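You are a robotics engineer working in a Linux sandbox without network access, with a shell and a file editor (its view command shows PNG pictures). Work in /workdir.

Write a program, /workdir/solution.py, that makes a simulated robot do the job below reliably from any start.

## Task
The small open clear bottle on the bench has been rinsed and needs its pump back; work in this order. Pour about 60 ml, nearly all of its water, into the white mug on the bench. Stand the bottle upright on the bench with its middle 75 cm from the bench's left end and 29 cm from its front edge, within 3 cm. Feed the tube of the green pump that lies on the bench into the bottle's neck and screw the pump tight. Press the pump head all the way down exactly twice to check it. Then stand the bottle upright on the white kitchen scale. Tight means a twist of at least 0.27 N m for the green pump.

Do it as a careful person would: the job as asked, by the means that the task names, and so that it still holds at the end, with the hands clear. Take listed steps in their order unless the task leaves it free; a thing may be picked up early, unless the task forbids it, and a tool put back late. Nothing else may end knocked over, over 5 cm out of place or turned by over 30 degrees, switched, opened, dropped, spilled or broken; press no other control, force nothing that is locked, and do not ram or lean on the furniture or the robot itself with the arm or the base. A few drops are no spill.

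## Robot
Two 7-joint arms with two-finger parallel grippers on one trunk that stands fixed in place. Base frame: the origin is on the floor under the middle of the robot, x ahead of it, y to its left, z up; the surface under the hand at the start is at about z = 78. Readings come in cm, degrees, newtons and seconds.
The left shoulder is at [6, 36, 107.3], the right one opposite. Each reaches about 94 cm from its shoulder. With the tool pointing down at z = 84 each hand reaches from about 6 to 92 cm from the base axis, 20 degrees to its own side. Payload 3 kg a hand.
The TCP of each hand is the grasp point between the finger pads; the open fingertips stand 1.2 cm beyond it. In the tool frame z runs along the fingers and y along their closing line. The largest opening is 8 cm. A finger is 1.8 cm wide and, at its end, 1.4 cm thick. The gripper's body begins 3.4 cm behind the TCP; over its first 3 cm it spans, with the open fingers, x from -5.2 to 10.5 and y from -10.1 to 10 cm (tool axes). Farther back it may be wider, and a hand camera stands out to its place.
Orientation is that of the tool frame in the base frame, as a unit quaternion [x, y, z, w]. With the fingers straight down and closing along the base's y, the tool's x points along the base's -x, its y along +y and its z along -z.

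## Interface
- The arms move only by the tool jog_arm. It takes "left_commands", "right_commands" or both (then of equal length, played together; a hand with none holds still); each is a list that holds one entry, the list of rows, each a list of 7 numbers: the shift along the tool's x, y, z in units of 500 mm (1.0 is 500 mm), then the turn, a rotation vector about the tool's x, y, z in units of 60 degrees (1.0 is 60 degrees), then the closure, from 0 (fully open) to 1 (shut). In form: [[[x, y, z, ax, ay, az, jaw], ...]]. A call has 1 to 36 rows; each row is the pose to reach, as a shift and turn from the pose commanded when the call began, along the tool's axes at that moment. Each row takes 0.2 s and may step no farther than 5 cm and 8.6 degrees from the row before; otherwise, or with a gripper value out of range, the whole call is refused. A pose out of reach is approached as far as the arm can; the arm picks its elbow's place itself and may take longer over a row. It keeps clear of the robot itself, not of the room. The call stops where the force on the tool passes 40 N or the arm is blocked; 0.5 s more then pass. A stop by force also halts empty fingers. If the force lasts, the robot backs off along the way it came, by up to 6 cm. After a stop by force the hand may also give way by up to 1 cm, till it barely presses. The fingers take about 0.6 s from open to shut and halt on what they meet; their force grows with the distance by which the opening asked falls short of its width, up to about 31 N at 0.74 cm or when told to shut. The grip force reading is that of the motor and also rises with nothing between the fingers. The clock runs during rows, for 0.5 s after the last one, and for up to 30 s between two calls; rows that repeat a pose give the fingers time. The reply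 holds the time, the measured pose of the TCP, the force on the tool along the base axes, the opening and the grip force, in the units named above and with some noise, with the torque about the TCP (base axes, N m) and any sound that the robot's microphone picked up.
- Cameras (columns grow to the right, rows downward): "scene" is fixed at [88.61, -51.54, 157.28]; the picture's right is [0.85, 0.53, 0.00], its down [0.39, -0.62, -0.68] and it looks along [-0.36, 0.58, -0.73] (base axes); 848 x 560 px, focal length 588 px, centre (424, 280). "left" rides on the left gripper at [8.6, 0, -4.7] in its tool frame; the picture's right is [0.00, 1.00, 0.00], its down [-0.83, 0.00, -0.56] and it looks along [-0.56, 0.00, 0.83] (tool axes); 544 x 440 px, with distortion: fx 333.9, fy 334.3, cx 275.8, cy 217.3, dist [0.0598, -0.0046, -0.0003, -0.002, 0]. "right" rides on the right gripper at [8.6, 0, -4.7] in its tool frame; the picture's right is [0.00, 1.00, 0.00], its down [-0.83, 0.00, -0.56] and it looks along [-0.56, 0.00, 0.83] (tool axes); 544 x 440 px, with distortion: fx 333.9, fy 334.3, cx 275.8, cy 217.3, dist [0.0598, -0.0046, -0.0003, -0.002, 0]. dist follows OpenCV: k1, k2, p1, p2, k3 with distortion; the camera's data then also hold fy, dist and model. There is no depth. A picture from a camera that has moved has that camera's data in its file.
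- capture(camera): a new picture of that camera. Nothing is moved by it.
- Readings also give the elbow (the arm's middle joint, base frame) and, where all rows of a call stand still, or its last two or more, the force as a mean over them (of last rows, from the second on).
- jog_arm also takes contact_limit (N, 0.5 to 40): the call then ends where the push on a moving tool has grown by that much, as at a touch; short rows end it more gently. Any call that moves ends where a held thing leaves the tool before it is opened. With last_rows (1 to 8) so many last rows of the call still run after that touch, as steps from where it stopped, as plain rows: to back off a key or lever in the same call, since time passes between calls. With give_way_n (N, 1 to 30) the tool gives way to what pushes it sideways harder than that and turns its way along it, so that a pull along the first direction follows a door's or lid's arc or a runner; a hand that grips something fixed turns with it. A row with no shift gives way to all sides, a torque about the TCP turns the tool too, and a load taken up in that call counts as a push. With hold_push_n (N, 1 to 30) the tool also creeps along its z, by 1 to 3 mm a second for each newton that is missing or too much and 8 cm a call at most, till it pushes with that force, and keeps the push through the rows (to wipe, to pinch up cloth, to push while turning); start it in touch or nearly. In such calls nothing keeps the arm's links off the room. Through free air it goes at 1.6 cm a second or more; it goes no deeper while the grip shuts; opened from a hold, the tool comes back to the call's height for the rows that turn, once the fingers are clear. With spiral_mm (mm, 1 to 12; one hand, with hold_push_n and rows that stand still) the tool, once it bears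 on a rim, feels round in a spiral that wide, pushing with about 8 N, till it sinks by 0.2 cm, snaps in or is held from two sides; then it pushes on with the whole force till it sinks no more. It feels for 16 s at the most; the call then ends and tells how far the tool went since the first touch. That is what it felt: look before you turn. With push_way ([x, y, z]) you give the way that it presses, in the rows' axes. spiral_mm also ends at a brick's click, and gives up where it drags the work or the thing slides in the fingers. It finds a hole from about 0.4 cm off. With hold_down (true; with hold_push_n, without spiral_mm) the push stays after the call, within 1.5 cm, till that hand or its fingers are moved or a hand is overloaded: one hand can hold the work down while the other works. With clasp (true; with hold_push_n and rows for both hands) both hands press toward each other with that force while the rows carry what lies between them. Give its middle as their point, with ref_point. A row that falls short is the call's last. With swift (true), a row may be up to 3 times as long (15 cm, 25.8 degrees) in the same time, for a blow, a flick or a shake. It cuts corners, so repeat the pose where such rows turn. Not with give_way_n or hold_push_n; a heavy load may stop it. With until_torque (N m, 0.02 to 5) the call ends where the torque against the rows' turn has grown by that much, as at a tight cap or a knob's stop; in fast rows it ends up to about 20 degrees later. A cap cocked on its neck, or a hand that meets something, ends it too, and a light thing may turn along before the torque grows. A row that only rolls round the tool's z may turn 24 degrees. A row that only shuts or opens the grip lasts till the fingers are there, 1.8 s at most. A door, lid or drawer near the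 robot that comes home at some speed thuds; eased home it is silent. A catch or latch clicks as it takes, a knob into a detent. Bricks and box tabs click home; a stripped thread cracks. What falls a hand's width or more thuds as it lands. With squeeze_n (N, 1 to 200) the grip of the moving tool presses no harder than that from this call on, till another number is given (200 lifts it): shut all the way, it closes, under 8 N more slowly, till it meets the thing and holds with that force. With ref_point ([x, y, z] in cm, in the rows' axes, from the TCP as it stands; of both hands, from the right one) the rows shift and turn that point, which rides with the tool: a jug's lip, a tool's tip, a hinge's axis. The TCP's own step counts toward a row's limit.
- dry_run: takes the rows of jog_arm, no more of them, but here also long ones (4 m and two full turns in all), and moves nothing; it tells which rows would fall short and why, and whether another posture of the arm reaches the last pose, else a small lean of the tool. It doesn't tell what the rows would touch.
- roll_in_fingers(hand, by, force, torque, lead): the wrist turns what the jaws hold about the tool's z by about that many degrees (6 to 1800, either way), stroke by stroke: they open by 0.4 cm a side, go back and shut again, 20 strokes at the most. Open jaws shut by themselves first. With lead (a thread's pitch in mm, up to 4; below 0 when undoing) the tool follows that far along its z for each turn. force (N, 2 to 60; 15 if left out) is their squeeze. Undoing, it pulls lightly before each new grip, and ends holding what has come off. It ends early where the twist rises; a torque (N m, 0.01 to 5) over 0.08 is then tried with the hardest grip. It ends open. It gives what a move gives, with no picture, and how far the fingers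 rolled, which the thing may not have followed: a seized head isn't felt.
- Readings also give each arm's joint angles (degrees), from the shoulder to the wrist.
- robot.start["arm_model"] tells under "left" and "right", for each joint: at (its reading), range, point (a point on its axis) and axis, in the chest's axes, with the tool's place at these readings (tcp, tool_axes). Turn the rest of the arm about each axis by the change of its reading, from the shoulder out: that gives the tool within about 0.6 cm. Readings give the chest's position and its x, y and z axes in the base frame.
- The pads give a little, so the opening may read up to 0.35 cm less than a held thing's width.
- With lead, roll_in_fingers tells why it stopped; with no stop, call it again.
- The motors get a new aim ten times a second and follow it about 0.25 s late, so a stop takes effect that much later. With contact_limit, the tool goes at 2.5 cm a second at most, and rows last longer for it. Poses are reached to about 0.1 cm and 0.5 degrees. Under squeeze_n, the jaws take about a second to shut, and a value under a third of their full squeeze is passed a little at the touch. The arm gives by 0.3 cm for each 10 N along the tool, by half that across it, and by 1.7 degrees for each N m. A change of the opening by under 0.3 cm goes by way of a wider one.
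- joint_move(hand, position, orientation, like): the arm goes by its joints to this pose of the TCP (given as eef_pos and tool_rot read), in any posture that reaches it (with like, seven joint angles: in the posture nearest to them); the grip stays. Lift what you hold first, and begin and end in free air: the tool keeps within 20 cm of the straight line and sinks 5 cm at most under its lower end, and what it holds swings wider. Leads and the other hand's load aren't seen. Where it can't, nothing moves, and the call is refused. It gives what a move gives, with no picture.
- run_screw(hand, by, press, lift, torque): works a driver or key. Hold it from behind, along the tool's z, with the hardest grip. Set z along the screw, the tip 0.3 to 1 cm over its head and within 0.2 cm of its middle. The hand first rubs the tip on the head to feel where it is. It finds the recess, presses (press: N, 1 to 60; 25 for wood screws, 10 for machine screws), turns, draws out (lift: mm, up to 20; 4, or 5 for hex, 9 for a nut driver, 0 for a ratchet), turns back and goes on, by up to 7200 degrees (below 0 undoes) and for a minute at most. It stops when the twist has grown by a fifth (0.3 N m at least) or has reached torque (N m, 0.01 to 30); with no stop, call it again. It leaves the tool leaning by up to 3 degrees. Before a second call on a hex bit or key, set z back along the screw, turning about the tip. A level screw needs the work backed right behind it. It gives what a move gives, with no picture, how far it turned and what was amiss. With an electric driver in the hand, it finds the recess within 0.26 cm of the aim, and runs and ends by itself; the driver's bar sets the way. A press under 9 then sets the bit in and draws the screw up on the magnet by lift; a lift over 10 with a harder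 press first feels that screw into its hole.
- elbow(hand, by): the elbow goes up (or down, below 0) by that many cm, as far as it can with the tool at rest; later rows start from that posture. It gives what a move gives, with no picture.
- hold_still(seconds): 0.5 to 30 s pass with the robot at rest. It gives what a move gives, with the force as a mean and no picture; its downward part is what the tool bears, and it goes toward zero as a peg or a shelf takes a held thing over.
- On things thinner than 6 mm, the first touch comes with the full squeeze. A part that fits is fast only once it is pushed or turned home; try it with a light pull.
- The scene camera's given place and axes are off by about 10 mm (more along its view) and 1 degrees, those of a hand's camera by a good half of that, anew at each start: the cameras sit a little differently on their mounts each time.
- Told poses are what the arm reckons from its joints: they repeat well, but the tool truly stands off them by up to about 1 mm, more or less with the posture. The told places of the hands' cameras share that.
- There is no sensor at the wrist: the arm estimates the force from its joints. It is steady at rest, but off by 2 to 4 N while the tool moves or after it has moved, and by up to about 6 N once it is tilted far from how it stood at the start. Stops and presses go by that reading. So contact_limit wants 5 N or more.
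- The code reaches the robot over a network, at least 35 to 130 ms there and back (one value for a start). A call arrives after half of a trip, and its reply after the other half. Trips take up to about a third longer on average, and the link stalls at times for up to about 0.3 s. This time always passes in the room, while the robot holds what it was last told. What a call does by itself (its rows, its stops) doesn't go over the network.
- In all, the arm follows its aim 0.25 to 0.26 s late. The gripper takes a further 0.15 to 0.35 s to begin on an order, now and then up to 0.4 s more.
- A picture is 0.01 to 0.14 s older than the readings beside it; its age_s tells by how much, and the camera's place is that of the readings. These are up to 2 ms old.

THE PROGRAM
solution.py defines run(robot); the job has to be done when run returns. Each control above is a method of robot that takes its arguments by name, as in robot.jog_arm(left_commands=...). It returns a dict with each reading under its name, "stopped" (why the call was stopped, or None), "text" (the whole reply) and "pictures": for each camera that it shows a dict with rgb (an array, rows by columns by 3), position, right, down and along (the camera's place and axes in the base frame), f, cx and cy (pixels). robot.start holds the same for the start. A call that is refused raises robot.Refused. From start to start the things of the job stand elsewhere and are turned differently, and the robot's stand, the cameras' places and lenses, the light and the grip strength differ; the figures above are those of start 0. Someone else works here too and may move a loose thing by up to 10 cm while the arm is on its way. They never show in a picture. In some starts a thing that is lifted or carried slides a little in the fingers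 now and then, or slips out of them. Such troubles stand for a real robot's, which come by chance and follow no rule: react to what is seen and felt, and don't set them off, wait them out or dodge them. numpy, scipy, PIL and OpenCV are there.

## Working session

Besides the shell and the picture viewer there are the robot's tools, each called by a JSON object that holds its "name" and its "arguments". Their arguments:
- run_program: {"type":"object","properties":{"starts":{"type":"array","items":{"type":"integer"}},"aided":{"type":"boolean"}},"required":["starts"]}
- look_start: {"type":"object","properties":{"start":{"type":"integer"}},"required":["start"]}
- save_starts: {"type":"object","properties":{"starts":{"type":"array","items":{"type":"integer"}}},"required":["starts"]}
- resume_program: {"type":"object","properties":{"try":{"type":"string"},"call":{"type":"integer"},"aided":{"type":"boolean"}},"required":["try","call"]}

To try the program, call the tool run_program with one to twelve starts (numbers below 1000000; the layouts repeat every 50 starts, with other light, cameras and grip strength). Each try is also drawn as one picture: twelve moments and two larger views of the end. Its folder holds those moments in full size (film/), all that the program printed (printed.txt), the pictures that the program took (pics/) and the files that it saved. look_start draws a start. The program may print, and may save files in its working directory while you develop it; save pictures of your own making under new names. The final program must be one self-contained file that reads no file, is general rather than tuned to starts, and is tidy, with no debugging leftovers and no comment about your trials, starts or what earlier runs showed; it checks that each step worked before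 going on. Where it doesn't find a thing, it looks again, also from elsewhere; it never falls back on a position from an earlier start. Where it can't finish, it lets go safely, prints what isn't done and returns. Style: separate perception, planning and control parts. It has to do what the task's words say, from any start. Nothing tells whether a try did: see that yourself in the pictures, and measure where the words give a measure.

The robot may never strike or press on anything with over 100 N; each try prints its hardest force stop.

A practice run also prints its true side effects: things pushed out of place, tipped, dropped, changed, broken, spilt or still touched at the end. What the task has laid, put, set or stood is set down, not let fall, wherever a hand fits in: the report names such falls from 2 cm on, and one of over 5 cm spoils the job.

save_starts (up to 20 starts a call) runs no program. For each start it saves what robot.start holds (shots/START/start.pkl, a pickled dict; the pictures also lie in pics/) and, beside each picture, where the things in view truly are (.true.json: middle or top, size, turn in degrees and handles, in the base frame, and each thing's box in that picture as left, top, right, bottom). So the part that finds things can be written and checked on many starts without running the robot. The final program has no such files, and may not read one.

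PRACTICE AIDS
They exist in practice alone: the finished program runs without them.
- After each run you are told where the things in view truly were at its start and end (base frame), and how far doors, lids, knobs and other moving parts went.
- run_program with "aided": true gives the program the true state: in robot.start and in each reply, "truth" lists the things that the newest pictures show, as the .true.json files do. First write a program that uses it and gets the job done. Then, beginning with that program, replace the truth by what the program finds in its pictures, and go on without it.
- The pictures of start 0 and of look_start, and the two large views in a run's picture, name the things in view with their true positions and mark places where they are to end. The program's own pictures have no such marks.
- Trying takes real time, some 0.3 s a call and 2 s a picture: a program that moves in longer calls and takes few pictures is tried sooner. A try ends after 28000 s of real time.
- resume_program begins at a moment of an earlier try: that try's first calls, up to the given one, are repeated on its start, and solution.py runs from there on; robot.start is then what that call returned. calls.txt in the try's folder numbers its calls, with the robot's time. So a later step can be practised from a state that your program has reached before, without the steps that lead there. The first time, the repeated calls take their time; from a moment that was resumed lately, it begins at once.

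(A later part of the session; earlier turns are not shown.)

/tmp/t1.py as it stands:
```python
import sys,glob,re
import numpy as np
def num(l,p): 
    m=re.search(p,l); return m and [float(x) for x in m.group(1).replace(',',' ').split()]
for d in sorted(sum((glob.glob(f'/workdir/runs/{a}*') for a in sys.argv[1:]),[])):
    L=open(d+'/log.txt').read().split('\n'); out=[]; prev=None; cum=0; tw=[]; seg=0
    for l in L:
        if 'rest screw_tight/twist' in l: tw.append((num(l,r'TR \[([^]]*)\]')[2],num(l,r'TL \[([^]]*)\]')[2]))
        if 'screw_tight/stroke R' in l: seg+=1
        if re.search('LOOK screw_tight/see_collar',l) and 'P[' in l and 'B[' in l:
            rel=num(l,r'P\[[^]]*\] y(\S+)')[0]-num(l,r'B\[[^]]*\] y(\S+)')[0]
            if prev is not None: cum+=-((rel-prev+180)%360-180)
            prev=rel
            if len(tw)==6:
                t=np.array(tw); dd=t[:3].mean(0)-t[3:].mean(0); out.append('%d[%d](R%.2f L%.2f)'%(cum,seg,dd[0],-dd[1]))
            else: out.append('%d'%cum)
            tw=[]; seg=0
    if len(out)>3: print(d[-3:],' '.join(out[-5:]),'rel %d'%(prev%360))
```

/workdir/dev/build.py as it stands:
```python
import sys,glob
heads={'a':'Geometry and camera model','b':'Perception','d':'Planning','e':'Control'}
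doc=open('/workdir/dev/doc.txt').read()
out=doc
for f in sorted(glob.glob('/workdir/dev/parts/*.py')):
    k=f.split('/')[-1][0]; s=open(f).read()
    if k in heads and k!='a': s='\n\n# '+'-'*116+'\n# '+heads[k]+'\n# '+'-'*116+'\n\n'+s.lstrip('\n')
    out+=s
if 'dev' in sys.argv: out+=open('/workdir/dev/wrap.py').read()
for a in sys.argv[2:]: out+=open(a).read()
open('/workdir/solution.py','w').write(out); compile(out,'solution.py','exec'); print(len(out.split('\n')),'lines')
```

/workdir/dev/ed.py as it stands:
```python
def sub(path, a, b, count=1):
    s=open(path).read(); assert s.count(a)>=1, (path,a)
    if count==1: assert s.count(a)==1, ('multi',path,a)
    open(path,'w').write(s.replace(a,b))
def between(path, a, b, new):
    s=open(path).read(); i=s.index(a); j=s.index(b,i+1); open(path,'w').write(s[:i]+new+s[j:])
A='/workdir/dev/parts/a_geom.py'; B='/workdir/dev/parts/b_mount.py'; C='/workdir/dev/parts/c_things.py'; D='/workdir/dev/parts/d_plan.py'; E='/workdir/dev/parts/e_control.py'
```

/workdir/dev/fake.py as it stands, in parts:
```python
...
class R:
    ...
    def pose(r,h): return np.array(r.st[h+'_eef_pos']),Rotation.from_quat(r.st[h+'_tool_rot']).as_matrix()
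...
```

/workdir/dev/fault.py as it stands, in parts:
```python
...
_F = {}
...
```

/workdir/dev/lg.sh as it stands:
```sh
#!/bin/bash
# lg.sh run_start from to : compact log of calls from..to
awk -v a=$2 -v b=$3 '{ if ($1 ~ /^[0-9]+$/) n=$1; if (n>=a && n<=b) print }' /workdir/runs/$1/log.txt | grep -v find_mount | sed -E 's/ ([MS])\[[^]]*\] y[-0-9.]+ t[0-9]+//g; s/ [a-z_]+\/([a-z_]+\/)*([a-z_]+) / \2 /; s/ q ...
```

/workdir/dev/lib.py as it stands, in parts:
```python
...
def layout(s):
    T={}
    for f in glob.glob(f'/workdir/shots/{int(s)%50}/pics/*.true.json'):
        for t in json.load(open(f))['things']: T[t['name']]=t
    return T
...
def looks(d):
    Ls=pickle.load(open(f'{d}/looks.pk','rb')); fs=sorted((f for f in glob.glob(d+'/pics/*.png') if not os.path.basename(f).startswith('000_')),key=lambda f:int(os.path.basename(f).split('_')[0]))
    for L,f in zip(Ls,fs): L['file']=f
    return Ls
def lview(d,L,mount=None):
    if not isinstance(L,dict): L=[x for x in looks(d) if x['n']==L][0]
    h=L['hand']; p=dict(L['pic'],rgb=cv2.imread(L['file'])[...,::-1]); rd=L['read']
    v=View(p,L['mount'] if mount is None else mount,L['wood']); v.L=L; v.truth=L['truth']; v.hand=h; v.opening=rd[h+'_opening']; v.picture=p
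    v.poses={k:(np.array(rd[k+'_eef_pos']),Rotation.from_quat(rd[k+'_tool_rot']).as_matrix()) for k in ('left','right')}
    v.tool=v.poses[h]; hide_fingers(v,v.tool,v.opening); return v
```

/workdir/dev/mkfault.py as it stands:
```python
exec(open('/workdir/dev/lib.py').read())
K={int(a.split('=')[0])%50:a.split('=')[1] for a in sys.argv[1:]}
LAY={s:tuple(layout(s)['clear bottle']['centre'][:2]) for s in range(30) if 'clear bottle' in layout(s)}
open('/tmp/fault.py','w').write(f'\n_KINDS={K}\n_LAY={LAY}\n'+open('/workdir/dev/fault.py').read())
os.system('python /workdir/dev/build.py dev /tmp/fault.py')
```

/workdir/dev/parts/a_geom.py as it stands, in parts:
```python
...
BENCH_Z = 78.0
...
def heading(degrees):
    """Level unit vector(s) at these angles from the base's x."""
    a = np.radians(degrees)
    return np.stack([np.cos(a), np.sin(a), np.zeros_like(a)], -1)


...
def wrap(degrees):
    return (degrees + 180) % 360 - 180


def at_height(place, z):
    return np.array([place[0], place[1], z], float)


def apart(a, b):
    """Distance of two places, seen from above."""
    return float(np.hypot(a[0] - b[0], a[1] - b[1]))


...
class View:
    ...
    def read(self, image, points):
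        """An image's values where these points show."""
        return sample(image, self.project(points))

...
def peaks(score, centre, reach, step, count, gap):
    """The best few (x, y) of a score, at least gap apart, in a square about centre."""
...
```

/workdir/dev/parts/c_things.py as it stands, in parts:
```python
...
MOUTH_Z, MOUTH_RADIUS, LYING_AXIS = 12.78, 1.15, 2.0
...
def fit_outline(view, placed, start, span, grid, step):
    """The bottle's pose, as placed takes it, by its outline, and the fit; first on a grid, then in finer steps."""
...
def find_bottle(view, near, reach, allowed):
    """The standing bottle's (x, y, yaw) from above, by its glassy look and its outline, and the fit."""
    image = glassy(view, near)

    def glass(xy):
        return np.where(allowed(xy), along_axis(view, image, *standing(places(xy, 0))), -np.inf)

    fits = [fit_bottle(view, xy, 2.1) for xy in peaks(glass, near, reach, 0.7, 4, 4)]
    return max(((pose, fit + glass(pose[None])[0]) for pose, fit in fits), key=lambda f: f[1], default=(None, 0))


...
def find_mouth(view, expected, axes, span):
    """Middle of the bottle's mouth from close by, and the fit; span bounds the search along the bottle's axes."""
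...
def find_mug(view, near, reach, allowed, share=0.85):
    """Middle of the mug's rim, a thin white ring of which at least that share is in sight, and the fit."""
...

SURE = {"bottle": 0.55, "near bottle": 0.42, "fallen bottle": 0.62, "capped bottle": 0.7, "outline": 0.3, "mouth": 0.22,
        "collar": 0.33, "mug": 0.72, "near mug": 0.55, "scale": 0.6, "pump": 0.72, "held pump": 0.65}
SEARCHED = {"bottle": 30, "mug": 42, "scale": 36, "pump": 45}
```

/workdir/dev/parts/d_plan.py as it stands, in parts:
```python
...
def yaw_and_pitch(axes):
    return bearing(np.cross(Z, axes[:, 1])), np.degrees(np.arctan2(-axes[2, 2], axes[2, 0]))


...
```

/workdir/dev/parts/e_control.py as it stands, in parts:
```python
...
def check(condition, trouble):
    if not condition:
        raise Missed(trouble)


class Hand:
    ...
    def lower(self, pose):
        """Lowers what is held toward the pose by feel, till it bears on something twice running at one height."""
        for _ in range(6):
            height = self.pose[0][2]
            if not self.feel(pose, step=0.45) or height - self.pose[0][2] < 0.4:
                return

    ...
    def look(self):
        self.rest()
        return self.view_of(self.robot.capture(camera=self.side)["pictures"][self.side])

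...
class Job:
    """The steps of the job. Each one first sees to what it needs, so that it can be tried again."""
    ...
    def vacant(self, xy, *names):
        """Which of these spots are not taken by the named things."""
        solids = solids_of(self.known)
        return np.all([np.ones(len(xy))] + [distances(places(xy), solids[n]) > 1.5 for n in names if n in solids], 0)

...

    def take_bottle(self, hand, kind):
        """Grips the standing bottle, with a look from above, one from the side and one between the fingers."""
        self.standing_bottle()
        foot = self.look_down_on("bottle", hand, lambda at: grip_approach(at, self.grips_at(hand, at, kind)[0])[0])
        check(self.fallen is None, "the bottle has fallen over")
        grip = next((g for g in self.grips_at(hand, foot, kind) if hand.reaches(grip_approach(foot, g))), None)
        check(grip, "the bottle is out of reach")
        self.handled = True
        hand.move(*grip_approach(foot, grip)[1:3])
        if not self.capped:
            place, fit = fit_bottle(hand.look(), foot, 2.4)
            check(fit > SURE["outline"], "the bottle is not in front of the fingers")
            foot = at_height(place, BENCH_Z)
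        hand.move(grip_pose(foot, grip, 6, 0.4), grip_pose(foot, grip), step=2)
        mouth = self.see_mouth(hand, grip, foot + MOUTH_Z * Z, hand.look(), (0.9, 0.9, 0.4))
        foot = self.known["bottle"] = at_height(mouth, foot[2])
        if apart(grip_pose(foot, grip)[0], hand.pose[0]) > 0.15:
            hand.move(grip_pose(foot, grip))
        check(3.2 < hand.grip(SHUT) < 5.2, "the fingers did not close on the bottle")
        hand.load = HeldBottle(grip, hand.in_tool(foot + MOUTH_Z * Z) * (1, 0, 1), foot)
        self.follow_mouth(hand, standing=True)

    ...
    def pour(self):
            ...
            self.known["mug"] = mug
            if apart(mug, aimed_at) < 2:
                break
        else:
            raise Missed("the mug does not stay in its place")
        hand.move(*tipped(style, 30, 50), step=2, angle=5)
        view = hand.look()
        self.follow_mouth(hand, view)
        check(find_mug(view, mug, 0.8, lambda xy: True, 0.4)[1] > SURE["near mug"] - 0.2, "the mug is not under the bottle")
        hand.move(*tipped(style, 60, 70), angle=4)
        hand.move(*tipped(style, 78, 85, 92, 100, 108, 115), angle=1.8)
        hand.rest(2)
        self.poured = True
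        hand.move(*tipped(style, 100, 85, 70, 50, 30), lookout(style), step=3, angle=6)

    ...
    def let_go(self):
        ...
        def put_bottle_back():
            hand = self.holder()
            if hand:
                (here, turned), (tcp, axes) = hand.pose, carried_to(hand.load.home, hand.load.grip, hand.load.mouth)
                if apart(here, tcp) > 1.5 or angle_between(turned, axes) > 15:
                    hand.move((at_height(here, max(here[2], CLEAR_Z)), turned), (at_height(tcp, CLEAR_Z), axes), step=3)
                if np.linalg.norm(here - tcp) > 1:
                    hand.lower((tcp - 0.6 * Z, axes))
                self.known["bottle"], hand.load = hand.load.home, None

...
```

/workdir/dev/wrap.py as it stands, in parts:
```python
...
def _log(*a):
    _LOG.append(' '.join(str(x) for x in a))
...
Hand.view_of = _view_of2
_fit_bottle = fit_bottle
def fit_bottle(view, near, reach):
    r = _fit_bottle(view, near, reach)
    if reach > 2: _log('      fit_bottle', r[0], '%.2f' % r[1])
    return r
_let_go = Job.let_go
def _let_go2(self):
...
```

View /tmp/m.png

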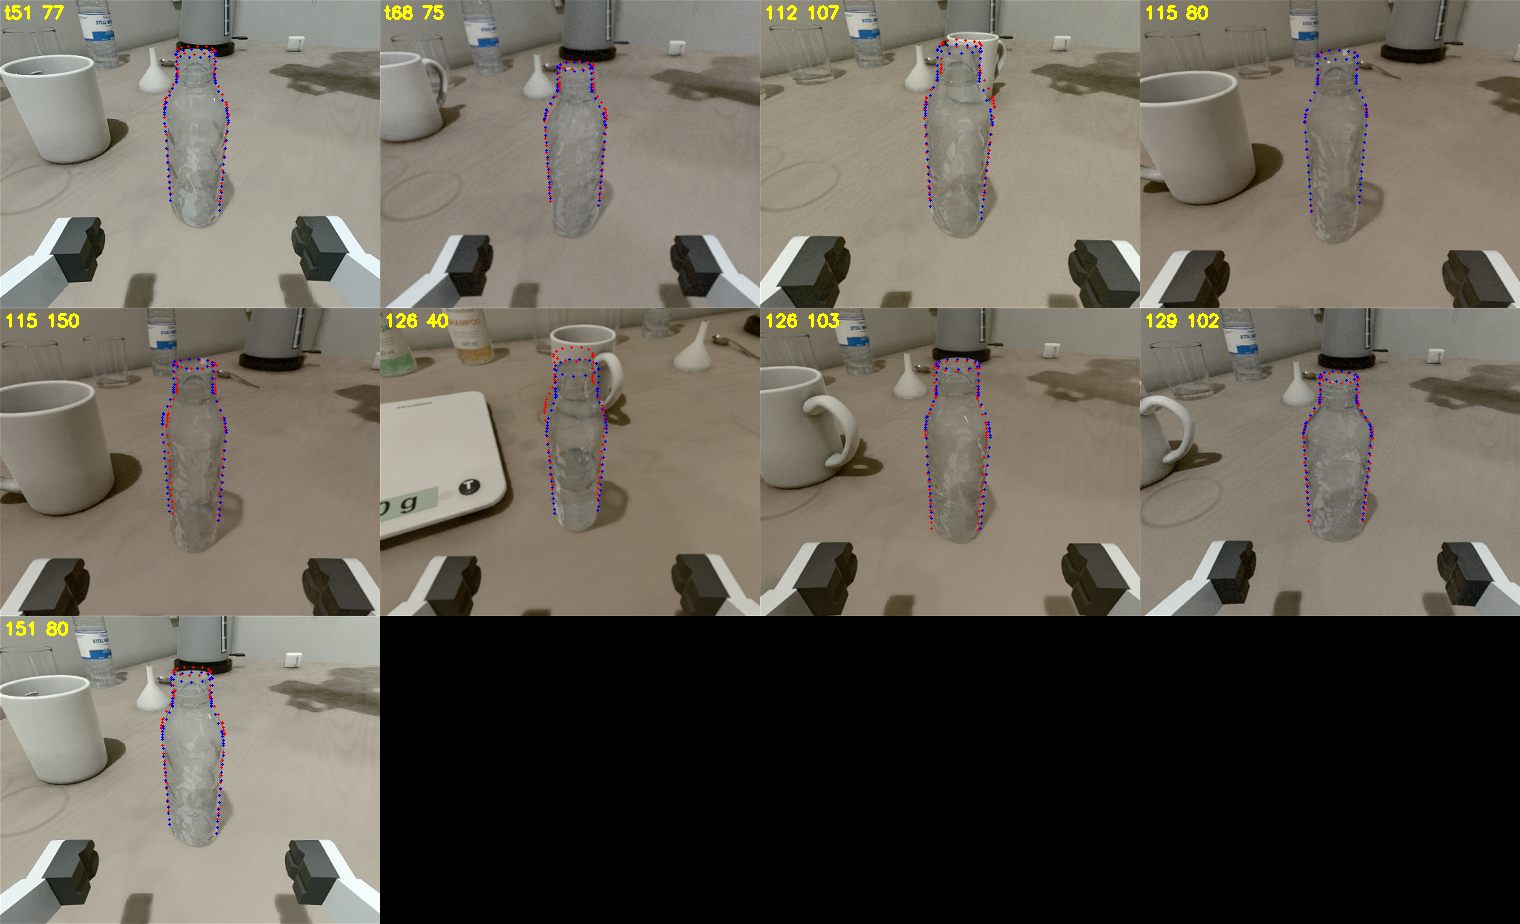

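```bash
cd /workdir && cat > /tmp/e5.py <<'E'
exec(open('/workdir/dev/ed.py').read())
sub(E,'''            place, fit = fit_bottle(hand.look(), foot, 2.4)
            check(fit > SURE["outline"], "the bottle is not in front of the fingers")
            foot = at_height(place, BENCH_Z)
''','''            foot = self.line_up(hand, foot)
''')
sub(E,'''    def take_bottle(self, hand, kind):''','''    def line_up(self, hand, foot):
        """Checks from the side that the open bottle is still on foot, and gives foot corrected across the fingers."""
        place, fit = find_bottle(hand.look(), foot, 11, lambda xy: self.vacant(xy, "mug", "scale"))
        check(fit > SURE["near bottle"], "the bottle is not to be seen from the side")
        sideways = hand.pose[1][:, 1]
        aside = (at_height(place, foot[2]) - foot) @ sideways
        check(abs(aside) < 1.5 and apart(place, foot) < 2.6, "the bottle is not in front of the fingers")
        return foot + aside * sideways

    def take_bottle(self, hand, kind):''')
sub(E,"hand.look(), (0.9, 0.9, 0.4))","hand.look(), (1.8, 0.9, 0.4))")
sub(C,'''def fit_bottle(view, near, reach):
    return fit_outline(view, standing, [*near[:2], 0], [reach, reach, 60], [0.3, 0.3, 60], [0.15, 0.15, 30])


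''','')
sub(C,"    fits = [fit_bottle(view, xy, 2.1) for xy in peaks(glass, near, reach, 0.7, 4, 4)]\n",'''    fits = [fit_outline(view, standing, [*xy, 0], [2.1, 2.1, 60], [0.3, 0.3, 60], [0.15, 0.15, 30])
            for xy in peaks(glass, near, reach, 0.7, 4, 4)]
''')
between(C,'SURE = {','SEARCHED =','''SURE = {"bottle": 0.55, "near bottle": 0.42, "fallen bottle": 0.62, "capped bottle": 0.7, "mouth": 0.22,
        "collar": 0.33, "mug": 0.72, "near mug": 0.6, "scale": 0.6, "pump": 0.72, "held pump": 0.65}
''')
sub(E,'''        check(find_mug(view, mug, 0.8, lambda xy: True, 0.4)[1] > SURE["near mug"] - 0.2, "the mug is not under the bottle")
''','''        check(find_mug(view, mug, 0.8, lambda xy: True, 0.4)[1] > SURE["near mug"], "the mug is not under the bottle")
''')
sub(E,"hand.lower((tcp - 0.6 * Z, axes))","hand.lower((tcp - 1.5 * Z, axes))")
between('/workdir/dev/wrap.py','_fit_bottle = fit_bottle','_let_go = Job.let_go','')
E
python /tmp/e5.py; grep -n "fit_bottle" dev/*.py | cut -c1-160; cat > /tmp/s3.py <<'E'
exec(open('/workdir/dev/lib.py').read())
from multiprocessing import Pool
def one(d):
    rng=np.random.default_rng(int(d[-2:])); Ls=looks(d); B=[]; mv=[]
    T=layout(d.split('start')[-1])
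    for name in ('clear bottle','mug','green pump','kitchen scale pan'):
        for L in Ls:
            if name in L['shown']:
                if name in T:
                    k='centre' if 'centre' in T[name] else 'top'
                    if k in T[name] and apart(L['truth'][name][k],T[name][k])>.5: mv.append((d[-12:],name,L['n']))
                break
    for i,L in enumerate(Ls):
        for name,a,r in L.get('found',[]):
            if name=='find_mouth' and L['where'].endswith('take_bottle/see_mouth') and L['opening' if 0 else 'read'][L['hand']+'_opening']>7:
                v=lview(d,L); c=np.array(L['truth']['clear bottle']['centre']); c[2]=78+MOUTH_Z
                for k in range(3):
                    s=a[1]@[rng.uniform(-1,1)*(k*.8+.1),rng.uniform(-.4,.4),0]
                    m,f=find_mouth(v,c+s,a[1],(1.8,.9,.4)); B.append((d[-12:],L['n'],k,f,apart(m,c),m[2]-c[2]))
    return B,mv
if __name__=='__main__':
    with Pool(2) as p: R=p.map(one,sorted(glob.glob('/workdir/runs/01[467]_*')))
    B=sum((r[0] for r in R),[]); print('moved',sum((r[1] for r in R),[]))
    P=[0,5,25,50,75,95,100]
    for k in range(3): print(k,np.percentile([b[3] for b in B if b[2]==k],P),np.percentile([b[4] for b in B if b[2]==k],P))
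    print([b for b in B if b[4]>.6])
E
python /tmp/s3.py
```

```text
dev/fake.py:44:find_bottle=lambda v,n,r,a:(a(np.zeros((2,2))),(W['bottle'].copy(),1))[1]; fit_bottle=find_capped_bottle=lambda v,n,r,g=0:(W['bottle'].round(3),1
dev/wrap.py:56:        if _LOOKS: _LOOKS[-1].setdefault('found', []).append((name, a[2:] if name == 'find_tube' else a[1:] if name in ('find_mouth', 'find_colla
moved []Traceback (most recent call last):
  File "/tmp/s3.py", line 25, in <module>
    for k in range(3): print(k,np.percentile([b[3] for b in B if b[2]==k],P),np.percentile([b[4] for b in B if b[2]==k],P))
                               ~~~~~~~~~~~~~^^^^^^^^^^^^^^^^^^^^^^^^^^^^^^^^
    return _quantile_unchecked(
        a, q, axis, out, overwrite_input, method, keepdims, weights)
    return _ureduce(a,
                    func=_quantile_ureduce_func,
    ...<5 lines>...
                    overwrite_input=overwrite_input,
                    method=method)
    r = func(a, **kwargs)
    result = _quantile(arr,
                       quantiles=q,
    ...<2 lines>...
                       out=out,
                       weights=wgt)
    slices_having_nans = np.isnan(arr[-1, ...])
                                  ~~~^^^^^^^^^
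IndexError: index -1 is out of bounds for axis 0 with size 0
```

```bash
cd /workdir && sed -i "s#endswith('take_bottle/see_mouth')#endswith('take_bottle')#" /tmp/s3.py && python /tmp/s3.py 2>&1 | tail -8
```

```text
moved []
0 [0.36 0.39 0.43 0.46 0.5  0.54 0.67] [0.02 0.04 0.06 0.08 0.12 0.24 0.68]
1 [0.32 0.38 0.42 0.45 0.49 0.52 0.66] [0.02 0.04 0.06 0.08 0.11 0.23 0.55]
2 [0.23 0.34 0.4  0.44 0.48 0.53 0.64] [0.01 0.02 0.05 0.08 0.12 0.21 0.7 ]
[('017_start126', 43, 0, 0.41485997890514825, 0.6789823585675415, np.float64(-0.31643630162142244)), ('017_start126', 43, 2, 0.41011546591928444, 0.7010421922463875, np.float64(-0.2763938059317326))]
```

```bash
cd /workdir && cat >> dev/fault.py <<'E'
_rng = np.random.default_rng()
_survey = Job.survey
def _survey2(self, *names):
    _survey(self, *names)
    if _F.get('kind') == 'moved' and len(names) == 4:
        _F.pop('kind')
        for n in names:
            s = _rng.uniform(7, 10) * heading(_rng.uniform(0, 360))[:2]; self.known[n] = np.array(self.known[n]); self.known[n][:2] += s; _log('##### FAULT moved', n, s)
Job.survey = _survey2
_ldo = Job.look_down_on
def _ldo2(self, name, hand, pose_over):
    p = np.array(_ldo(self, name, hand, pose_over)); key = (name, self.poured)
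    if _F.get('kind') == 'movedlate' and key not in _F:
        _F[key] = 1; s = _rng.uniform(3, 7) * heading(yaw_and_pitch(hand.pose[1])[0] + 180 + _rng.uniform(-50, 50))[:2]; p[:2] += s; self.known[name] = p; _log('##### FAULT late', name, s)
    return p
Job.look_down_on = _ldo2
E
python dev/fake.py 0 | tail -3; python dev/mkfault.py 152=moved 153=moved 154=moved 155=movedlate 157=movedlate 156=empty 159=emptyhigh 168=pumptip 160=capped 166=empty
```

```text
Done.
257.9000000000001 118 47 0.5812745094299316
1768 lines
```

{"name": "run_program", "arguments": {"starts": [152,153,154,155,157,156,159,168,160,166], "aided": true}}

```text
start 152: the program ran to its end; ended at 425 s after 303 calls; force stops 0; side effects: none; picture: runs/018_start152/film.png
truly, at the start (base frame, cm): clear bottle middle [59.2, 3.5, 84.4], turned -172.0 degrees; mug middle [91.6, -15.8, 82.7], turned -54.0 degrees; bench top [88.0, -10.0, 78.0], turned -90.0 degrees; green pump head middle [56.0, -19.5, 79.2], slid to -0.0 (shut 0.0, open 1.1); kitchen scale pan top [79.8, 18.0, 79.8], turned -90.0 degrees; green pump middle [64.5, -20.0, 79.4], turned -90.0 degrees; kitchen scale tare button middle [69.4, 12.5, 79.9], slid to -0.0 (shut 0.0, open 0.2); small funnel middle [88.0, -29.0, 81.6], turned -90.0 degrees
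truly, at the end (base frame, cm): clear bottle middle [79.8, 17.5, 86.2], turned 119.0 degrees; mug middle [91.6, -15.8, 82.7], turned -54.0 degrees; bench top [88.0, -10.0, 78.0], turned -90.0 degrees; green pump head middle [79.2, 17.5, 95.4], slid to -0.0 (shut 0.0, open 1.1); kitchen scale pan top [79.8, 18.0, 79.8], turned -90.0 degrees
truly, parts that move: green pump head slides from 0 (shut) to 11 (open) mm: -0 at the start, -0 to 11 on the way, -0 at the end; kitchen scale tare button slides from 0 (shut) to 2 (open) mm: -0 at the start, -0 to -0 on the way, -0 at the end
fault moved
Done.
t 424.9 calls 303 looks 56

start 153: the program ran to its end; ended at 419 s after 234 calls; force stops 0; side effects: none; picture: runs/018_start153/film.png
truly, at the start (base frame, cm): clear bottle middle [62.1, 11.9, 84.4], turned 76.0 degrees; mug middle [89.9, -3.0, 82.7], turned -106.0 degrees; bench top [93.0, -5.0, 78.0], turned -90.0 degrees; green pump head middle [61.0, -14.5, 79.2], slid to -0.0 (shut 0.0, open 1.1); kitchen scale pan top [84.8, 23.0, 79.8], turned -90.0 degrees; green pump middle [69.5, -15.0, 79.4], turned -90.0 degrees; kitchen scale tare button middle [74.4, 17.5, 79.9], slid to -0.0 (shut 0.0, open 0.2)
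truly, at the end (base frame, cm): clear bottle middle [70.8, 0.0, 84.4], turned 64.0 degrees; mug middle [89.9, -3.0, 82.7], turned -106.0 degrees; bench top [93.0, -5.0, 78.0], turned -90.0 degrees; green pump head middle [61.0, -14.8, 79.2], slid to -0.0 (shut 0.0, open 1.1); kitchen scale pan top [84.8, 23.0, 79.8], turned -90.0 degrees
truly, parts that move: green pump head slides from 0 (shut) to 11 (open) mm: -0 at the start, -0 to -0 on the way, -0 at the end; kitchen scale tare button slides from 0 (shut) to 2 (open) mm: -0 at the start, -0 to -0 on the way, -0 at the end
fault moved
Could not pour the water into the mug: the mug is not where it was
Could not feed the pump's tube into the neck: there is no room for the hand beside the bottle
Could not feed the pump's tube into the neck: there is no room for the hand beside the bottle
Could not feed the pump's tube into the neck: there is no room for the hand beside the bottle
Could not feed the pump's tube into the neck: there is no room for the hand beside the bottle
Could not feed the pump's tube into the neck: there is no room for the hand beside the bottle
Not done: feed the pump's tube into the neck; screw the pump tight; press the pump twice; stand the bottle on the scale
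t 418.4 calls 234 looks 48

start 154: the program ran to its end; ended at 398 s after 288 calls; force stops 0; side effects: none; picture: runs/018_start154/film.png
truly, at the start (base frame, cm): clear bottle middle [56.8, 6.9, 84.4], turned 141.0 degrees; mug middle [88.2, 0.8, 82.7], turned -19.0 degrees; bench top [88.0, -10.0, 78.0], turned -90.0 degrees; green pump head middle [56.0, -19.5, 79.2], slid to -0.0 (shut 0.0, open 1.1); kitchen scale pan top [79.8, 18.0, 79.8], turned -90.0 degrees; green pump middle [64.5, -20.0, 79.4], turned -90.0 degrees; kitchen scale tare button middle [69.4, 12.5, 79.9], slid to -0.0 (shut 0.0, open 0.2); kitchen scale middle [78.0, 18.0, 78.9], turned -90.0 degrees
truly, at the end (base frame, cm): clear bottle middle [78.9, 16.5, 86.2], turned 103.0 degrees; mug middle [88.2, 0.8, 82.7], turned -19.0 degrees; bench top [88.0, -10.0, 78.0], turned -90.0 degrees; green pump head middle [78.5, 16.2, 95.4], slid to -0.0 (shut 0.0, open 1.1); kitchen scale pan top [79.8, 18.0, 79.8], turned -90.0 degrees
truly, parts that move: green pump head slides from 0 (shut) to 11 (open) mm: -0 at the start, -0 to 11 on the way, -0 at the end; kitchen scale tare button slides from 0 (shut) to 2 (open) mm: -0 at the start, -0 to -0 on the way, -0 at the end
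fault moved
Done.
t 398.1 calls 288 looks 57

start 155: the program ran to its end; ended at 698 s after 486 calls; force stops 0; side effects: none; picture: runs/018_start155/film.png
truly, at the start (base frame, cm): clear bottle middle [60.8, 11.3, 84.4], turned 2.0 degrees; mug middle [82.7, 3.3, 82.7], turned -134.0 degrees; bench top [93.0, -5.0, 78.0], turned -90.0 degrees; green pump head middle [61.0, -14.5, 79.2], slid to -0.0 (shut 0.0, open 1.1); kitchen scale pan top [84.8, 23.0, 79.8], turned -90.0 degrees; green pump middle [69.5, -15.0, 79.4], turned -90.0 degrees; kitchen scale tare button middle [74.4, 17.5, 79.9], slid to -0.0 (shut 0.0, open 0.2)
truly, at the end (base frame, cm): clear bottle middle [85.2, 23.5, 86.2], turned -18.0 degrees; mug middle [82.7, 3.3, 82.7], turned -134.0 degrees; bench top [93.0, -5.0, 78.0], turned -90.0 degrees; green pump head middle [84.7, 23.3, 95.4], slid to -0.0 (shut 0.0, open 1.1); kitchen scale pan top [84.8, 23.0, 79.8], turned -90.0 degrees
truly, parts that move: green pump head slides from 0 (shut) to 11 (open) mm: -0 at the start, -0 to 11 on the way, -0 at the end; kitchen scale tare button slides from 0 (shut) to 2 (open) mm: -0 at the start, -0 to -0 on the way, -0 at the end
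fault movedlate
Could not pour the water into the mug: the bottle is not in front of the fingers
Could not feed the pump's tube into the neck: there is no room for the hand at the pump
Could not feed the pump's tube into the neck: the bottle is not in front of the fingers
Could not screw the pump tight: the pump does not get tight
Done.
t 698.2 calls 486 looks 77

start 157: the program ran to its end; ended at 494 s after 305 calls; force stops 0; side effects: none; picture: runs/018_start157/film.png
truly, at the start (base frame, cm): clear bottle middle [64.3, 8.5, 84.4], turned -76.0 degrees; mug middle [91.6, -8.2, 82.7], turned -93.0 degrees; bench top [88.0, -5.0, 78.0], turned -90.0 degrees; green pump head middle [56.0, -14.5, 79.2], slid to -0.0 (shut 0.0, open 1.1); kitchen scale pan top [79.8, 23.0, 79.8], turned -90.0 degrees; green pump middle [64.5, -15.0, 79.4], turned -90.0 degrees; kitchen scale tare button middle [69.4, 17.5, 79.9], slid to -0.0 (shut 0.0, open 0.2)
truly, at the end (base frame, cm): clear bottle middle [78.9, 23.0, 86.2], turned -76.0 degrees; mug middle [91.6, -8.2, 82.7], turned -93.0 degrees; bench top [88.0, -5.0, 78.0], turned -90.0 degrees; green pump head middle [78.7, 22.6, 95.4], slid to -0.0 (shut 0.0, open 1.1); kitchen scale pan top [79.8, 23.0, 79.8], turned -90.0 degrees
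truly, parts that move: green pump head slides from 0 (shut) to 11 (open) mm: -0 at the start, -0 to 11 on the way, -0 at the end; kitchen scale tare button slides from 0 (shut) to 2 (open) mm: -0 at the start, -0 to -0 on the way, -0 at the end
fault movedlate
Could not pour the water into the mug: the bottle is not in front of the fingers
Could not feed the pump's tube into the neck: the pump is not under the fingers
Could not feed the pump's tube into the neck: the bottle is not in front of the fingers
Done.
t 493.7 calls 305 looks 63

start 156: the program ran to its end; ended at 438 s after 302 calls; force stops 0; side effects: none; picture: runs/018_start156/film.png
truly, at the start (base frame, cm): clear bottle middle [52.4, 12.4, 84.4], turned -113.0 degrees; mug middle [79.9, -3.2, 82.7], turned 83.0 degrees; bench top [83.0, -5.0, 78.0], turned -90.0 degrees; green pump head middle [51.0, -14.5, 79.2], slid to -0.0 (shut 0.0, open 1.1); kitchen scale pan top [74.8, 23.0, 79.8], turned -90.0 degrees; kitchen scale tare button middle [64.4, 17.5, 79.9], slid to -0.0 (shut 0.0, open 0.2); kitchen scale middle [73.0, 23.0, 78.9], turned -90.0 degrees; refill bottle cap middle [101.0, 28.0, 95.0], turned -82.0 degrees; green pump middle [59.5, -15.0, 79.4], turned -90.0 degrees; refill bottle cap middle [102.0, 14.0, 95.0], turned -100.0 degrees
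truly, at the end (base frame, cm): clear bottle middle [75.4, 23.0, 86.2], turned 42.0 degrees; mug middle [79.9, -3.2, 82.7], turned 83.0 degrees; bench top [83.0, -5.0, 78.0], turned -90.0 degrees; green pump head middle [75.2, 22.5, 95.4], slid to -0.0 (shut 0.0, open 1.1); kitchen scale pan top [74.8, 23.0, 79.8], turned -90.0 degrees
truly, parts that move: green pump head slides from 0 (shut) to 11 (open) mm: -0 at the start, -0 to 11 on the way, -0 at the end; kitchen scale tare button slides from 0 (shut) to 2 (open) mm: -0 at the start, -0 to -0 on the way, -0 at the end
fault empty
Could not stand the bottle on its place: what the right hand held has slipped
Done.
t 438.3 calls 302 looks 61

start 159: the program ran to its end; ended at 213 s after 118 calls; force stops 0; side effects: bottle tipped; bottle was dropped, not set down; clear bottle was let fall 17 cm into its place; picture: runs/018_start159/film.png
truly, at the start (base frame, cm): clear bottle middle [67.6, 13.7, 84.4], turned -61.0 degrees; mug middle [87.6, -3.4, 82.7], turned 148.0 degrees; bench top [93.0, 0.0, 78.0], turned -90.0 degrees; green pump head middle [61.0, -9.5, 79.2], slid to -0.0 (shut 0.0, open 1.1); kitchen scale pan top [84.8, 28.0, 79.8], turned -90.0 degrees; kitchen scale tare button middle [74.4, 22.5, 79.9], slid to -0.0 (shut 0.0, open 0.2); green pump middle [69.5, -10.0, 79.4], turned -90.0 degrees; kitchen scale middle [83.0, 28.0, 78.9], turned -90.0 degrees
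truly, at the end (base frame, cm): clear bottle middle [77.0, -20.5, 79.9], turned 8.0 degrees; mug middle [87.6, -3.4, 82.7], turned 148.0 degrees; bench top [93.0, 0.0, 78.0], turned -90.0 degrees; green pump head middle [61.4, -9.0, 79.2], slid to -0.0 (shut 0.0, open 1.1); kitchen scale pan top [84.8, 28.0, 79.8], turned -90.0 degrees
truly, parts that move: green pump head slides from 0 (shut) to 11 (open) mm: -0 at the start, -0 to -0 on the way, -0 at the end; kitchen scale tare button slides from 0 (shut) to 2 (open) mm: -0 at the start, -0 to -0 on the way, -0 at the end; kettle lid turns from 0 (shut) to 82 (open) degrees: -0 at the start, -0 to -0 on the way, -0 at the end; kettle switch turns from 0 (shut) to 14 (open) degrees: 0 at the start, 0 to 0 on the way, 0 at the end
fault emptyhigh
Could not stand the bottle on its place: what the right hand held has slipped
Could not stand the bottle on its place: there is no room for the hand beside the bottle
Could not stand the bottle on its place: there is no room for the hand beside the bottle
Could not stand the bottle on its place: there is no room for the hand beside the bottle
Could not stand the bottle on its place: there is no room for the hand beside the bottle
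Not done: stand the bottle on its place; feed the pump's tube into the neck; screw the pump tight; press the pump twice; stand the bottle on the scale
t 213.1 calls 118 looks 23

start 168: the program ran to its end; ended at 428 s after 270 calls; force stops 0; side effects: none; picture: runs/018_start168/film.png
truly, at the start (base frame, cm): clear bottle middle [54.3, 9.6, 84.4], turned -85.0 degrees; mug middle [89.4, -4.0, 82.7], turned -85.0 degrees; bench top [83.0, -5.0, 78.0], turned -90.0 degrees; green pump head middle [51.0, -14.5, 79.2], slid to -0.0 (shut 0.0, open 1.1); kitchen scale pan top [74.8, 23.0, 79.8], turned -90.0 degrees; green pump middle [59.5, -15.0, 79.4], turned -90.0 degrees; kitchen scale tare button middle [64.4, 17.5, 79.9], slid to -0.0 (shut 0.0, open 0.2); kitchen scale middle [73.0, 23.0, 78.9], turned -90.0 degrees; refill bottle cap middle [101.0, 28.0, 95.0], turned -82.0 degrees
truly, at the end (base frame, cm): clear bottle middle [75.2, 22.7, 86.2], turned -81.0 degrees; mug middle [89.4, -4.0, 82.7], turned -85.0 degrees; bench top [83.0, -5.0, 78.0], turned -90.0 degrees; green pump head middle [75.5, 22.3, 95.4], slid to -0.0 (shut 0.0, open 1.1); kitchen scale pan top [74.8, 23.0, 79.8], turned -90.0 degrees
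truly, parts that move: green pump head slides from 0 (shut) to 11 (open) mm: -0 at the start, -0 to 11 on the way, -0 at the end; kitchen scale tare button slides from 0 (shut) to 2 (open) mm: -0 at the start, -0 to -0 on the way, -0 at the end
fault pumptip
Could not screw the pump tight: the fingers did not close on the collar
Done.
t 427.6 calls 270 looks 50

start 160: the program ran to its end; ended at 433 s after 320 calls; force stops 0; side effects: bottle tipped; bottle was dropped, not set down; picture: runs/018_start160/film.png
truly, at the start (base frame, cm): clear bottle middle [66.9, 16.9, 84.4], turned -65.0 degrees; mug middle [82.5, -21.5, 82.7], turned -114.0 degrees; bench top [93.0, 0.0, 78.0], turned -90.0 degrees; green pump head middle [61.0, -9.5, 79.2], slid to -0.0 (shut 0.0, open 1.1); kitchen scale pan top [84.8, 28.0, 79.8], turned -90.0 degrees; kitchen scale tare button middle [74.4, 22.5, 79.9], slid to -0.0 (shut 0.0, open 0.2); green pump middle [69.5, -10.0, 79.4], turned -90.0 degrees; kitchen scale middle [83.0, 28.0, 78.9], turned -90.0 degrees
truly, at the end (base frame, cm): clear bottle middle [76.4, 5.8, 80.3], turned 99.0 degrees; mug middle [82.5, -21.5, 82.7], turned -114.0 degrees; bench top [93.0, 0.0, 78.0], turned -90.0 degrees; green pump head middle [85.6, 7.0, 79.9], slid to -0.0 (shut 0.0, open 1.1); kitchen scale pan top [84.8, 28.0, 79.8], turned -90.0 degrees
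truly, parts that move: green pump head slides from 0 (shut) to 11 (open) mm: -0 at the start, -0 to 11 on the way, -0 at the end; kitchen scale tare button slides from 0 (shut) to 2 (open) mm: -0 at the start, -0 to -0 on the way, -0 at the end; kettle lid turns from 0 (shut) to 82 (open) degrees: -0 at the start, -0 to -0 on the way, -0 at the end; kettle switch turns from 0 (shut) to 14 (open) degrees: 0 at the start, 0 to 0 on the way, 0 at the end
fault capped
Could not stand the bottle on the scale: what the left hand held has slipped
Could not stand the bottle on the scale: the fallen bottle is out of reach
Could not stand the bottle on the scale: the fallen bottle is out of reach
Could not stand the bottle on the scale: the fallen bottle is out of reach
Could not stand the bottle on the scale: the fallen bottle is out of reach
Not done: stand the bottle on the scale
t 432.9 calls 320 looks 52

start 166: the program ran to its end; ended at 97 s after 59 calls; force stops 0; side effects: bottle tipped; bottle was dropped, not set down; clear bottle was let fall 14 cm into its place; picture: runs/018_start166/film.png
truly, at the start (base frame, cm): clear bottle middle [58.8, 9.4, 84.4], turned 130.0 degrees; mug middle [74.6, -11.8, 82.7], turned -9.0 degrees; bench top [83.0, -5.0, 78.0], turned -90.0 degrees; green pump head middle [51.0, -14.5, 79.2], slid to -0.0 (shut 0.0, open 1.1); kitchen scale pan top [74.8, 23.0, 79.8], turned -90.0 degrees; kitchen scale tare button middle [64.4, 17.5, 79.9], slid to -0.0 (shut 0.0, open 0.2); green pump middle [59.5, -15.0, 79.4], turned -90.0 degrees; kitchen scale middle [73.0, 23.0, 78.9], turned -90.0 degrees
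truly, at the end (base frame, cm): clear bottle middle [70.0, 3.3, 79.9], turned 101.0 degrees; mug middle [74.6, -11.8, 82.7], turned -9.0 degrees; bench top [83.0, -5.0, 78.0], turned -90.0 degrees; green pump head middle [51.0, -14.5, 79.2], slid to -0.0 (shut 0.0, open 1.1); kitchen scale pan top [74.8, 23.0, 79.8], turned -90.0 degrees
truly, parts that move: green pump head slides from 0 (shut) to 11 (open) mm: -0 at the start, -0 to -0 on the way, -0 at the end; kitchen scale tare button slides from 0 (shut) to 2 (open) mm: -0 at the start, -0 to -0 on the way, -0 at the end
fault empty
Could not stand the bottle on its place: what the right hand held has slipped
Could not stand the bottle on its place: the fallen bottle is out of reach
Could not stand the bottle on its place: the fallen bottle is out of reach
Could not stand the bottle on its place: the fallen bottle is out of reach
Could not stand the bottle on its place: the fallen bottle is out of reach
Not done: stand the bottle on its place; feed the pump's tube into the neck; screw the pump tight; press the pump twice; stand the bottle on the scale
t 96.9 calls 59 looks 12
```

```bash
cd /workdir && python /tmp/t1.py 018; python dev/rep.py 018_start155 | head -1 | cut -c1-200; grep -h "screw_tight/stroke R\|screw_tight/hold_bottle/take_bottle L 1\|feed_tube/hold_bottle/take_bottle L 1" runs/018_start155/log.txt | sed -E 's/ q \[[^]]*\]//' | cut -c1-170 | sed -n '1,3p;24,40p'; for s in 159 166; do echo == $s;  W=230 dev/lg.sh 018_start$s 48 66; done
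```

```text
152 539[1](R0.21 L0.26) 540[2](R0.22 L0.32) 539[1](R0.54 L0.18) 539[1](R0.19 L0.20) 540[1](R0.48 L0.45) rel 128
154 349[1](R-0.06 L0.26) 397 446 496 539[3](R0.56 L0.85) rel 176
155 540[1](R0.34 L0.36) 540[1](R0.06 L-0.00) 540[1](R0.30 L0.43) 540[1](R0.39 L0.27) 541[1](R0.40 L0.29) rel 298
156 310 381 453 525[3](R0.03 L0.05) 540[1](R0.69 L0.65) rel 273
157 335 405 472 534[3](R0.41 L0.30) 535[1](R0.42 L0.39) rel 30
160 530[1](R0.17 L0.12) 535[1](R0.22 L0.20) 540[2](R0.23 L0.13) 540[1](R0.36 L0.38) 539[2](R0.44 L0.46) rel 0
168 280 352 424 496[3](R0.11 L0.20) 508[1](R0.50 L0.80) rel 107
018_start155 lower1 spiral1 seg48 twist 0.33 0.25 0.22 0.24 0.37 0.19 0.28 0.22 0.26 0.20 0.36 0.35 0.03 0.37 0.33 0.34 drift0.2 tilt1 yaw-3 press 95.26/8 94.55/13* 94.40/16 94.40/19 96.11/-1 95.21/8 
77 t137.4 feed_tube/hold_bottle/take_bottle L 11  [64.31  8.89 85.77] y-42 p0 F [-4.0, -2.1, 2.1] op 7.96 0.1   
111 t186.0 feed_tube/hold_bottle/take_bottle L 10  [64.17  6.57 85.7 ] y-50 p0 F [-3.6, -3.2, 1.5] op 7.96 0.1   
117 t192.6 feed_tube/hold_bottle/take_bottle L 1 {'squeeze_n': 200} [70.08 -0.42 84.23] y-50 p-0 F [-3.0, -3.2, 2.6] op 4.24 41.4   
197 t309.4 screw_tight/stroke R 5  [69.91 -0.89 90.59] y68 p14 F [3.2, 0.6, 6.7] op 2.79 27.1 ('Tz', 0.86, -0.11)  
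203 t318.3 screw_tight/stroke R 5  [69.99 -0.89 90.55] y101 p14 F [7.7, 0.5, 6.3] op 2.77 23.2 ('Tz', 0.72, 0.3)  
204 t319.9 screw_tight/stroke R 5  [69.96 -0.88 90.53] y85 p14 F [4.8, 0.4, 6.8] op 2.77 23.5 ('Tz', 0.82, -0.03)  
205 t321.5 screw_tight/stroke R 5  [69.94 -0.86 90.52] y68 p14 F [4.1, 1.1, 6.5] op 2.77 23.6 ('Tz', 0.85, -0.02)  
211 t331.2 screw_tight/stroke R 5  [70.02 -0.9  90.55] y101 p14 F [5.2, 0.5, 5.0] op 2.77 24.7 ('Tz', 0.83, 0.05)  
212 t332.8 screw_tight/stroke R 5  [69.95 -0.89 90.52] y84 p14 F [5.9, 1.0, 5.4] op 2.77 24.5 ('Tz', 0.87, 0.1)  
213 t334.4 screw_tight/stroke R 5  [69.93 -0.85 90.5 ] y68 p14 F [3.9, -0.2, 5.6] op 2.77 24.4 ('Tz', 0.9, 0.0)  
219 t344.8 screw_tight/stroke R 5  [70.05 -0.92 90.48] y101 p14 F [4.4, 0.3, 5.6] op 2.77 22.0 ('Tz', 0.72, 0.06)  
220 t346.4 screw_tight/stroke R 5  [69.98 -0.92 90.5 ] y84 p14 F [3.3, 1.2, 4.9] op 2.77 22.3 ('Tz', 0.76, -0.08)  
221 t347.9 screw_tight/stroke R 5  [69.92 -0.92 90.46] y68 p14 F [3.1, 1.2, 5.6] op 2.77 22.9 ('Tz', 0.8, -0.16)  
227 t358.6 screw_tight/stroke R 5  [70.03 -0.94 90.46] y101 p14 F [4.9, -0.5, 4.7] op 2.77 24.4 ('Tz', 0.67, -0.1)  
228 t360.2 screw_tight/stroke R 5  [69.96 -0.95 90.44] y84 p14 F [4.8, 0.2, 6.7] op 2.77 24.8 ('Tz', 0.7, 0.03)  
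229 t361.8 screw_tight/stroke R 5  [69.86 -0.89 90.42] y68 p14 F [4.7, 0.0, 5.9] op 2.77 25.3 ('Tz', 0.43, 0.41)  
241 t378.1 screw_tight/stroke R 5  [69.98 -1.02 90.4 ] y101 p14 F [3.4, -1.3, 5.3] op 2.79 23.8 ('Tz', 0.59, 0.4)  
253 t392.2 screw_tight/stroke R 5  [70.01 -0.9  90.35] y101 p14 F [1.5, 1.5, 4.6] op 2.79 23.4 ('Tz', 0.32, 0.2)  
265 t406.3 screw_tight/stroke R 5  [69.96 -0.93 90.35] y101 p14 F [3.1, 1.1, 3.4] op 2.79 25.0 ('Tz', 0.39, 0.35)  
277 t421.0 screw_tight/stroke R 5  [70.   -0.88 90.35] y101 p14 F [2.6, 0.3, 4.9] op 2.79 25.5 ('Tz', 0.41, 0.39)  
== 159
48 t77.6 _let_go2/let_go/clear_right R 1 {'sq': 200} [70.27 4.06 95.97] y-26 p8 F [-1.4, 2.4, 2.3] op 8.01 0.0 
49 t82.4 _let_go2/let_go/clear_right R 21 [ 54.6 -18.81 111.31] y-114 p71 F [0.8, 1.2, 0.9] op 8.01 0.1 
50 t85.0 _let_go2/let_go/clear_right R 10 [ 44.07 -51.98 120.08] y180 p90 F [0.1, 1.0, 1.0] op 8.01 0.1 
51 t87.4 stand_on_bench/take_bottle/standing_bottle/place_of/_survey2/survey L 9 [ 63.03 18.05 120.94] y-180 p74 F [0.7, 0.7, 0.0] op 8.01 0.1 
53 LOOK stand_on_bench/take_bottle/standing_bottle/place_of/_survey2/survey left B[ 76.7 -20.7 79.9] y6.0 t90 H[61.4 -9. 79.2] now-0.0
 find_bottle [ 73.48 -16.21 54. ] 0.28
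 find_fallen_bottle [ 75.36 -16.58 91.9 -54. ] 0.46
54 t91.9 stand_on_bench/take_bottle/standing_bottle/place_of/_survey2/survey/make_room L 9 [ 43.9 52.04 120.17] y-180 p90 F [1.0, 1.2, -0.8] op 8.01 0.0 
55 t94.5 stand_on_bench/take_bottle/standing_bottle/place_of/_survey2/survey R 10 [ 63.53 -16.2 121.65] y180 p78 F [-1.0, -0.5, 0.5] op 8.01 0.0 
57 LOOK stand_on_bench/take_bottle/standing_bottle/place_of/_survey2/survey right B[ 76.7 -20.7 79.9] y6.0 t90 P[69.9 -8.4 79.4] y-82.0 t90 H[61.4 -9. 79.2] now-0.0
 find_bottle [ 86.19 -17.93 9. ] 0.28
 find_fallen_bottle [ 75.48 -21.73 276.1 31.5 ] 0.84
58 dry standing_bottle left hand would fall short: row 1, 2, 3 (row 1: the arm would meet the other arm; short by 9.6 cm and 12.0 degrees; no clear posture reaches the last pose from here)
59 dry standing_bottle every row is in reach
60 t99.7 stand_on_bench/take_bottle/standing_bottle/_ldo2/look_down_on R 14 [ 75.64 -22.63 103.1 ] y-84 p74 F [-0.2, 1.7, 1.8] op 8.01 0.1 
62 LOOK stand_on_bench/take_bottle/standing_bottle/_ldo2/look_down_on right B[ 76.7 -20.7 79.9] y6.0 t90 P[69.9 -8.4 79.4] y-82.0 t90 H[61.4 -9. 79.2] now-0.0
 find_bottle [ 76.74 -23.84 78. ] 0.59
 find_fallen_bottle [ 76.96 -22.58 275.5 22.5 ] 1.05
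63 t102.8 standing_bottle R 4 [ 76.94 -22.5 91.04] y-84 p98 F [0.0, 1.5, 0.4] op 6.79 0.1 
64 t108.2 standing_bottle R 24 {'cl': 6} [ 77.01 -22.69 80.33] y-84 p98 F [0.5, 1.1, 1.4] op 6.79 0.0 
65 t109.9 standing_bottle R 1 {'sq': 200} [ 77.01 -22.71 80.29] y-84 p98 F [0.6, 0.6, 1.3] op 4.79 43.4 
!!!!! TROUBLE Missed('there is no room for the hand beside the bottle') 
66 t111.3 _let_go2/let_go/clear_right R 1 {'sq': 200} [ 77.01 -22.71 80.3 ] y-84 p98 F [0.8, 0.1, 1.1] op 7.98 0.1 
== 166
48 rest hover TL [-0.06, 0.0, 0.06] TR [-0.19, -0.05, 0.23] FL [0.1, 0.2, 0.5] FR [0.7, 1.3, 1.1]
!!!!! TROUBLE Missed('what the right hand held has slipped') 
49 t81.6 _let_go2/let_go/clear_right R 1 {'sq': 200} [60.98 0.01 86.61] y-25 p8 F [0.8, 1.3, 1.2] op 7.97 0.0 
50 t86.6 _let_go2/let_go/clear_right R 22 [ 49.88 -18.2 110.19] y-106 p68 F [1.8, 2.7, -1.4] op 7.97 0.0 
51 t89.5 _let_go2/let_go/clear_right R 11 [ 44.07 -51.96 120.02] y-180 p90 F [-0.5, 0.4, -1.4] op 7.97 0.1 
52 t92.1 stand_on_bench/take_bottle/standing_bottle/place_of/_survey2/survey L 10 [ 63.12 14.04 121.24] y-180 p74 F [0.4, 2.6, 1.1] op 8.0 0.0 
54 LOOK stand_on_bench/take_bottle/standing_bottle/place_of/_survey2/survey left B[70. 3.3 79.9] y101.0 t90 H[ 51. -14.5 79.2] now-0.0
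 find_bottle [ 66.81 12.35 -21. ] 0.54
 find_fallen_bottle [69.45 3.23 12. -9. ] 0.82
55 dry standing_bottle right hand would fall short: row 2, 3, 4 (row 2: joint 7 at its end (1 is at the shoulder); short by 5.1 cm and 43.0 degrees; another posture of the arm reaches the last pose)
!!!!! TROUBLE Missed('the fallen bottle is out of reach') 
56 t96.9 _let_go2/let_go L 10 [ 43.94 52.04 120.14] y180 p90 F [1.7, 0.1, 1.7] op 8.0 0.1 
57 dry standing_bottle right hand would fall short: row 2, 3, 4 (row 2: joint 7 at its end (1 is at the shoulder); short by 5.0 cm and 42.0 degrees; another posture of the arm reaches the last pose)
!!!!! TROUBLE Missed('the fallen bottle is out of reach') 
58 dry standing_bottle right hand would fall short: row 2, 3, 4 (row 2: joint 7 at its end (1 is at the shoulder); short by 5.0 cm and 42.0 degrees; another posture of the arm reaches the last pose)
!!!!! TROUBLE Missed('the fallen bottle is out of reach') 
59 dry standing_bottle right hand would fall short: row 2, 3, 4 (row 2: joint 7 at its end (1 is at the shoulder); short by 5.0 cm and 42.0 degrees; another posture of the arm reaches the last pose)
!!!!! TROUBLE Missed('the fallen bottle is out of reach') 
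```

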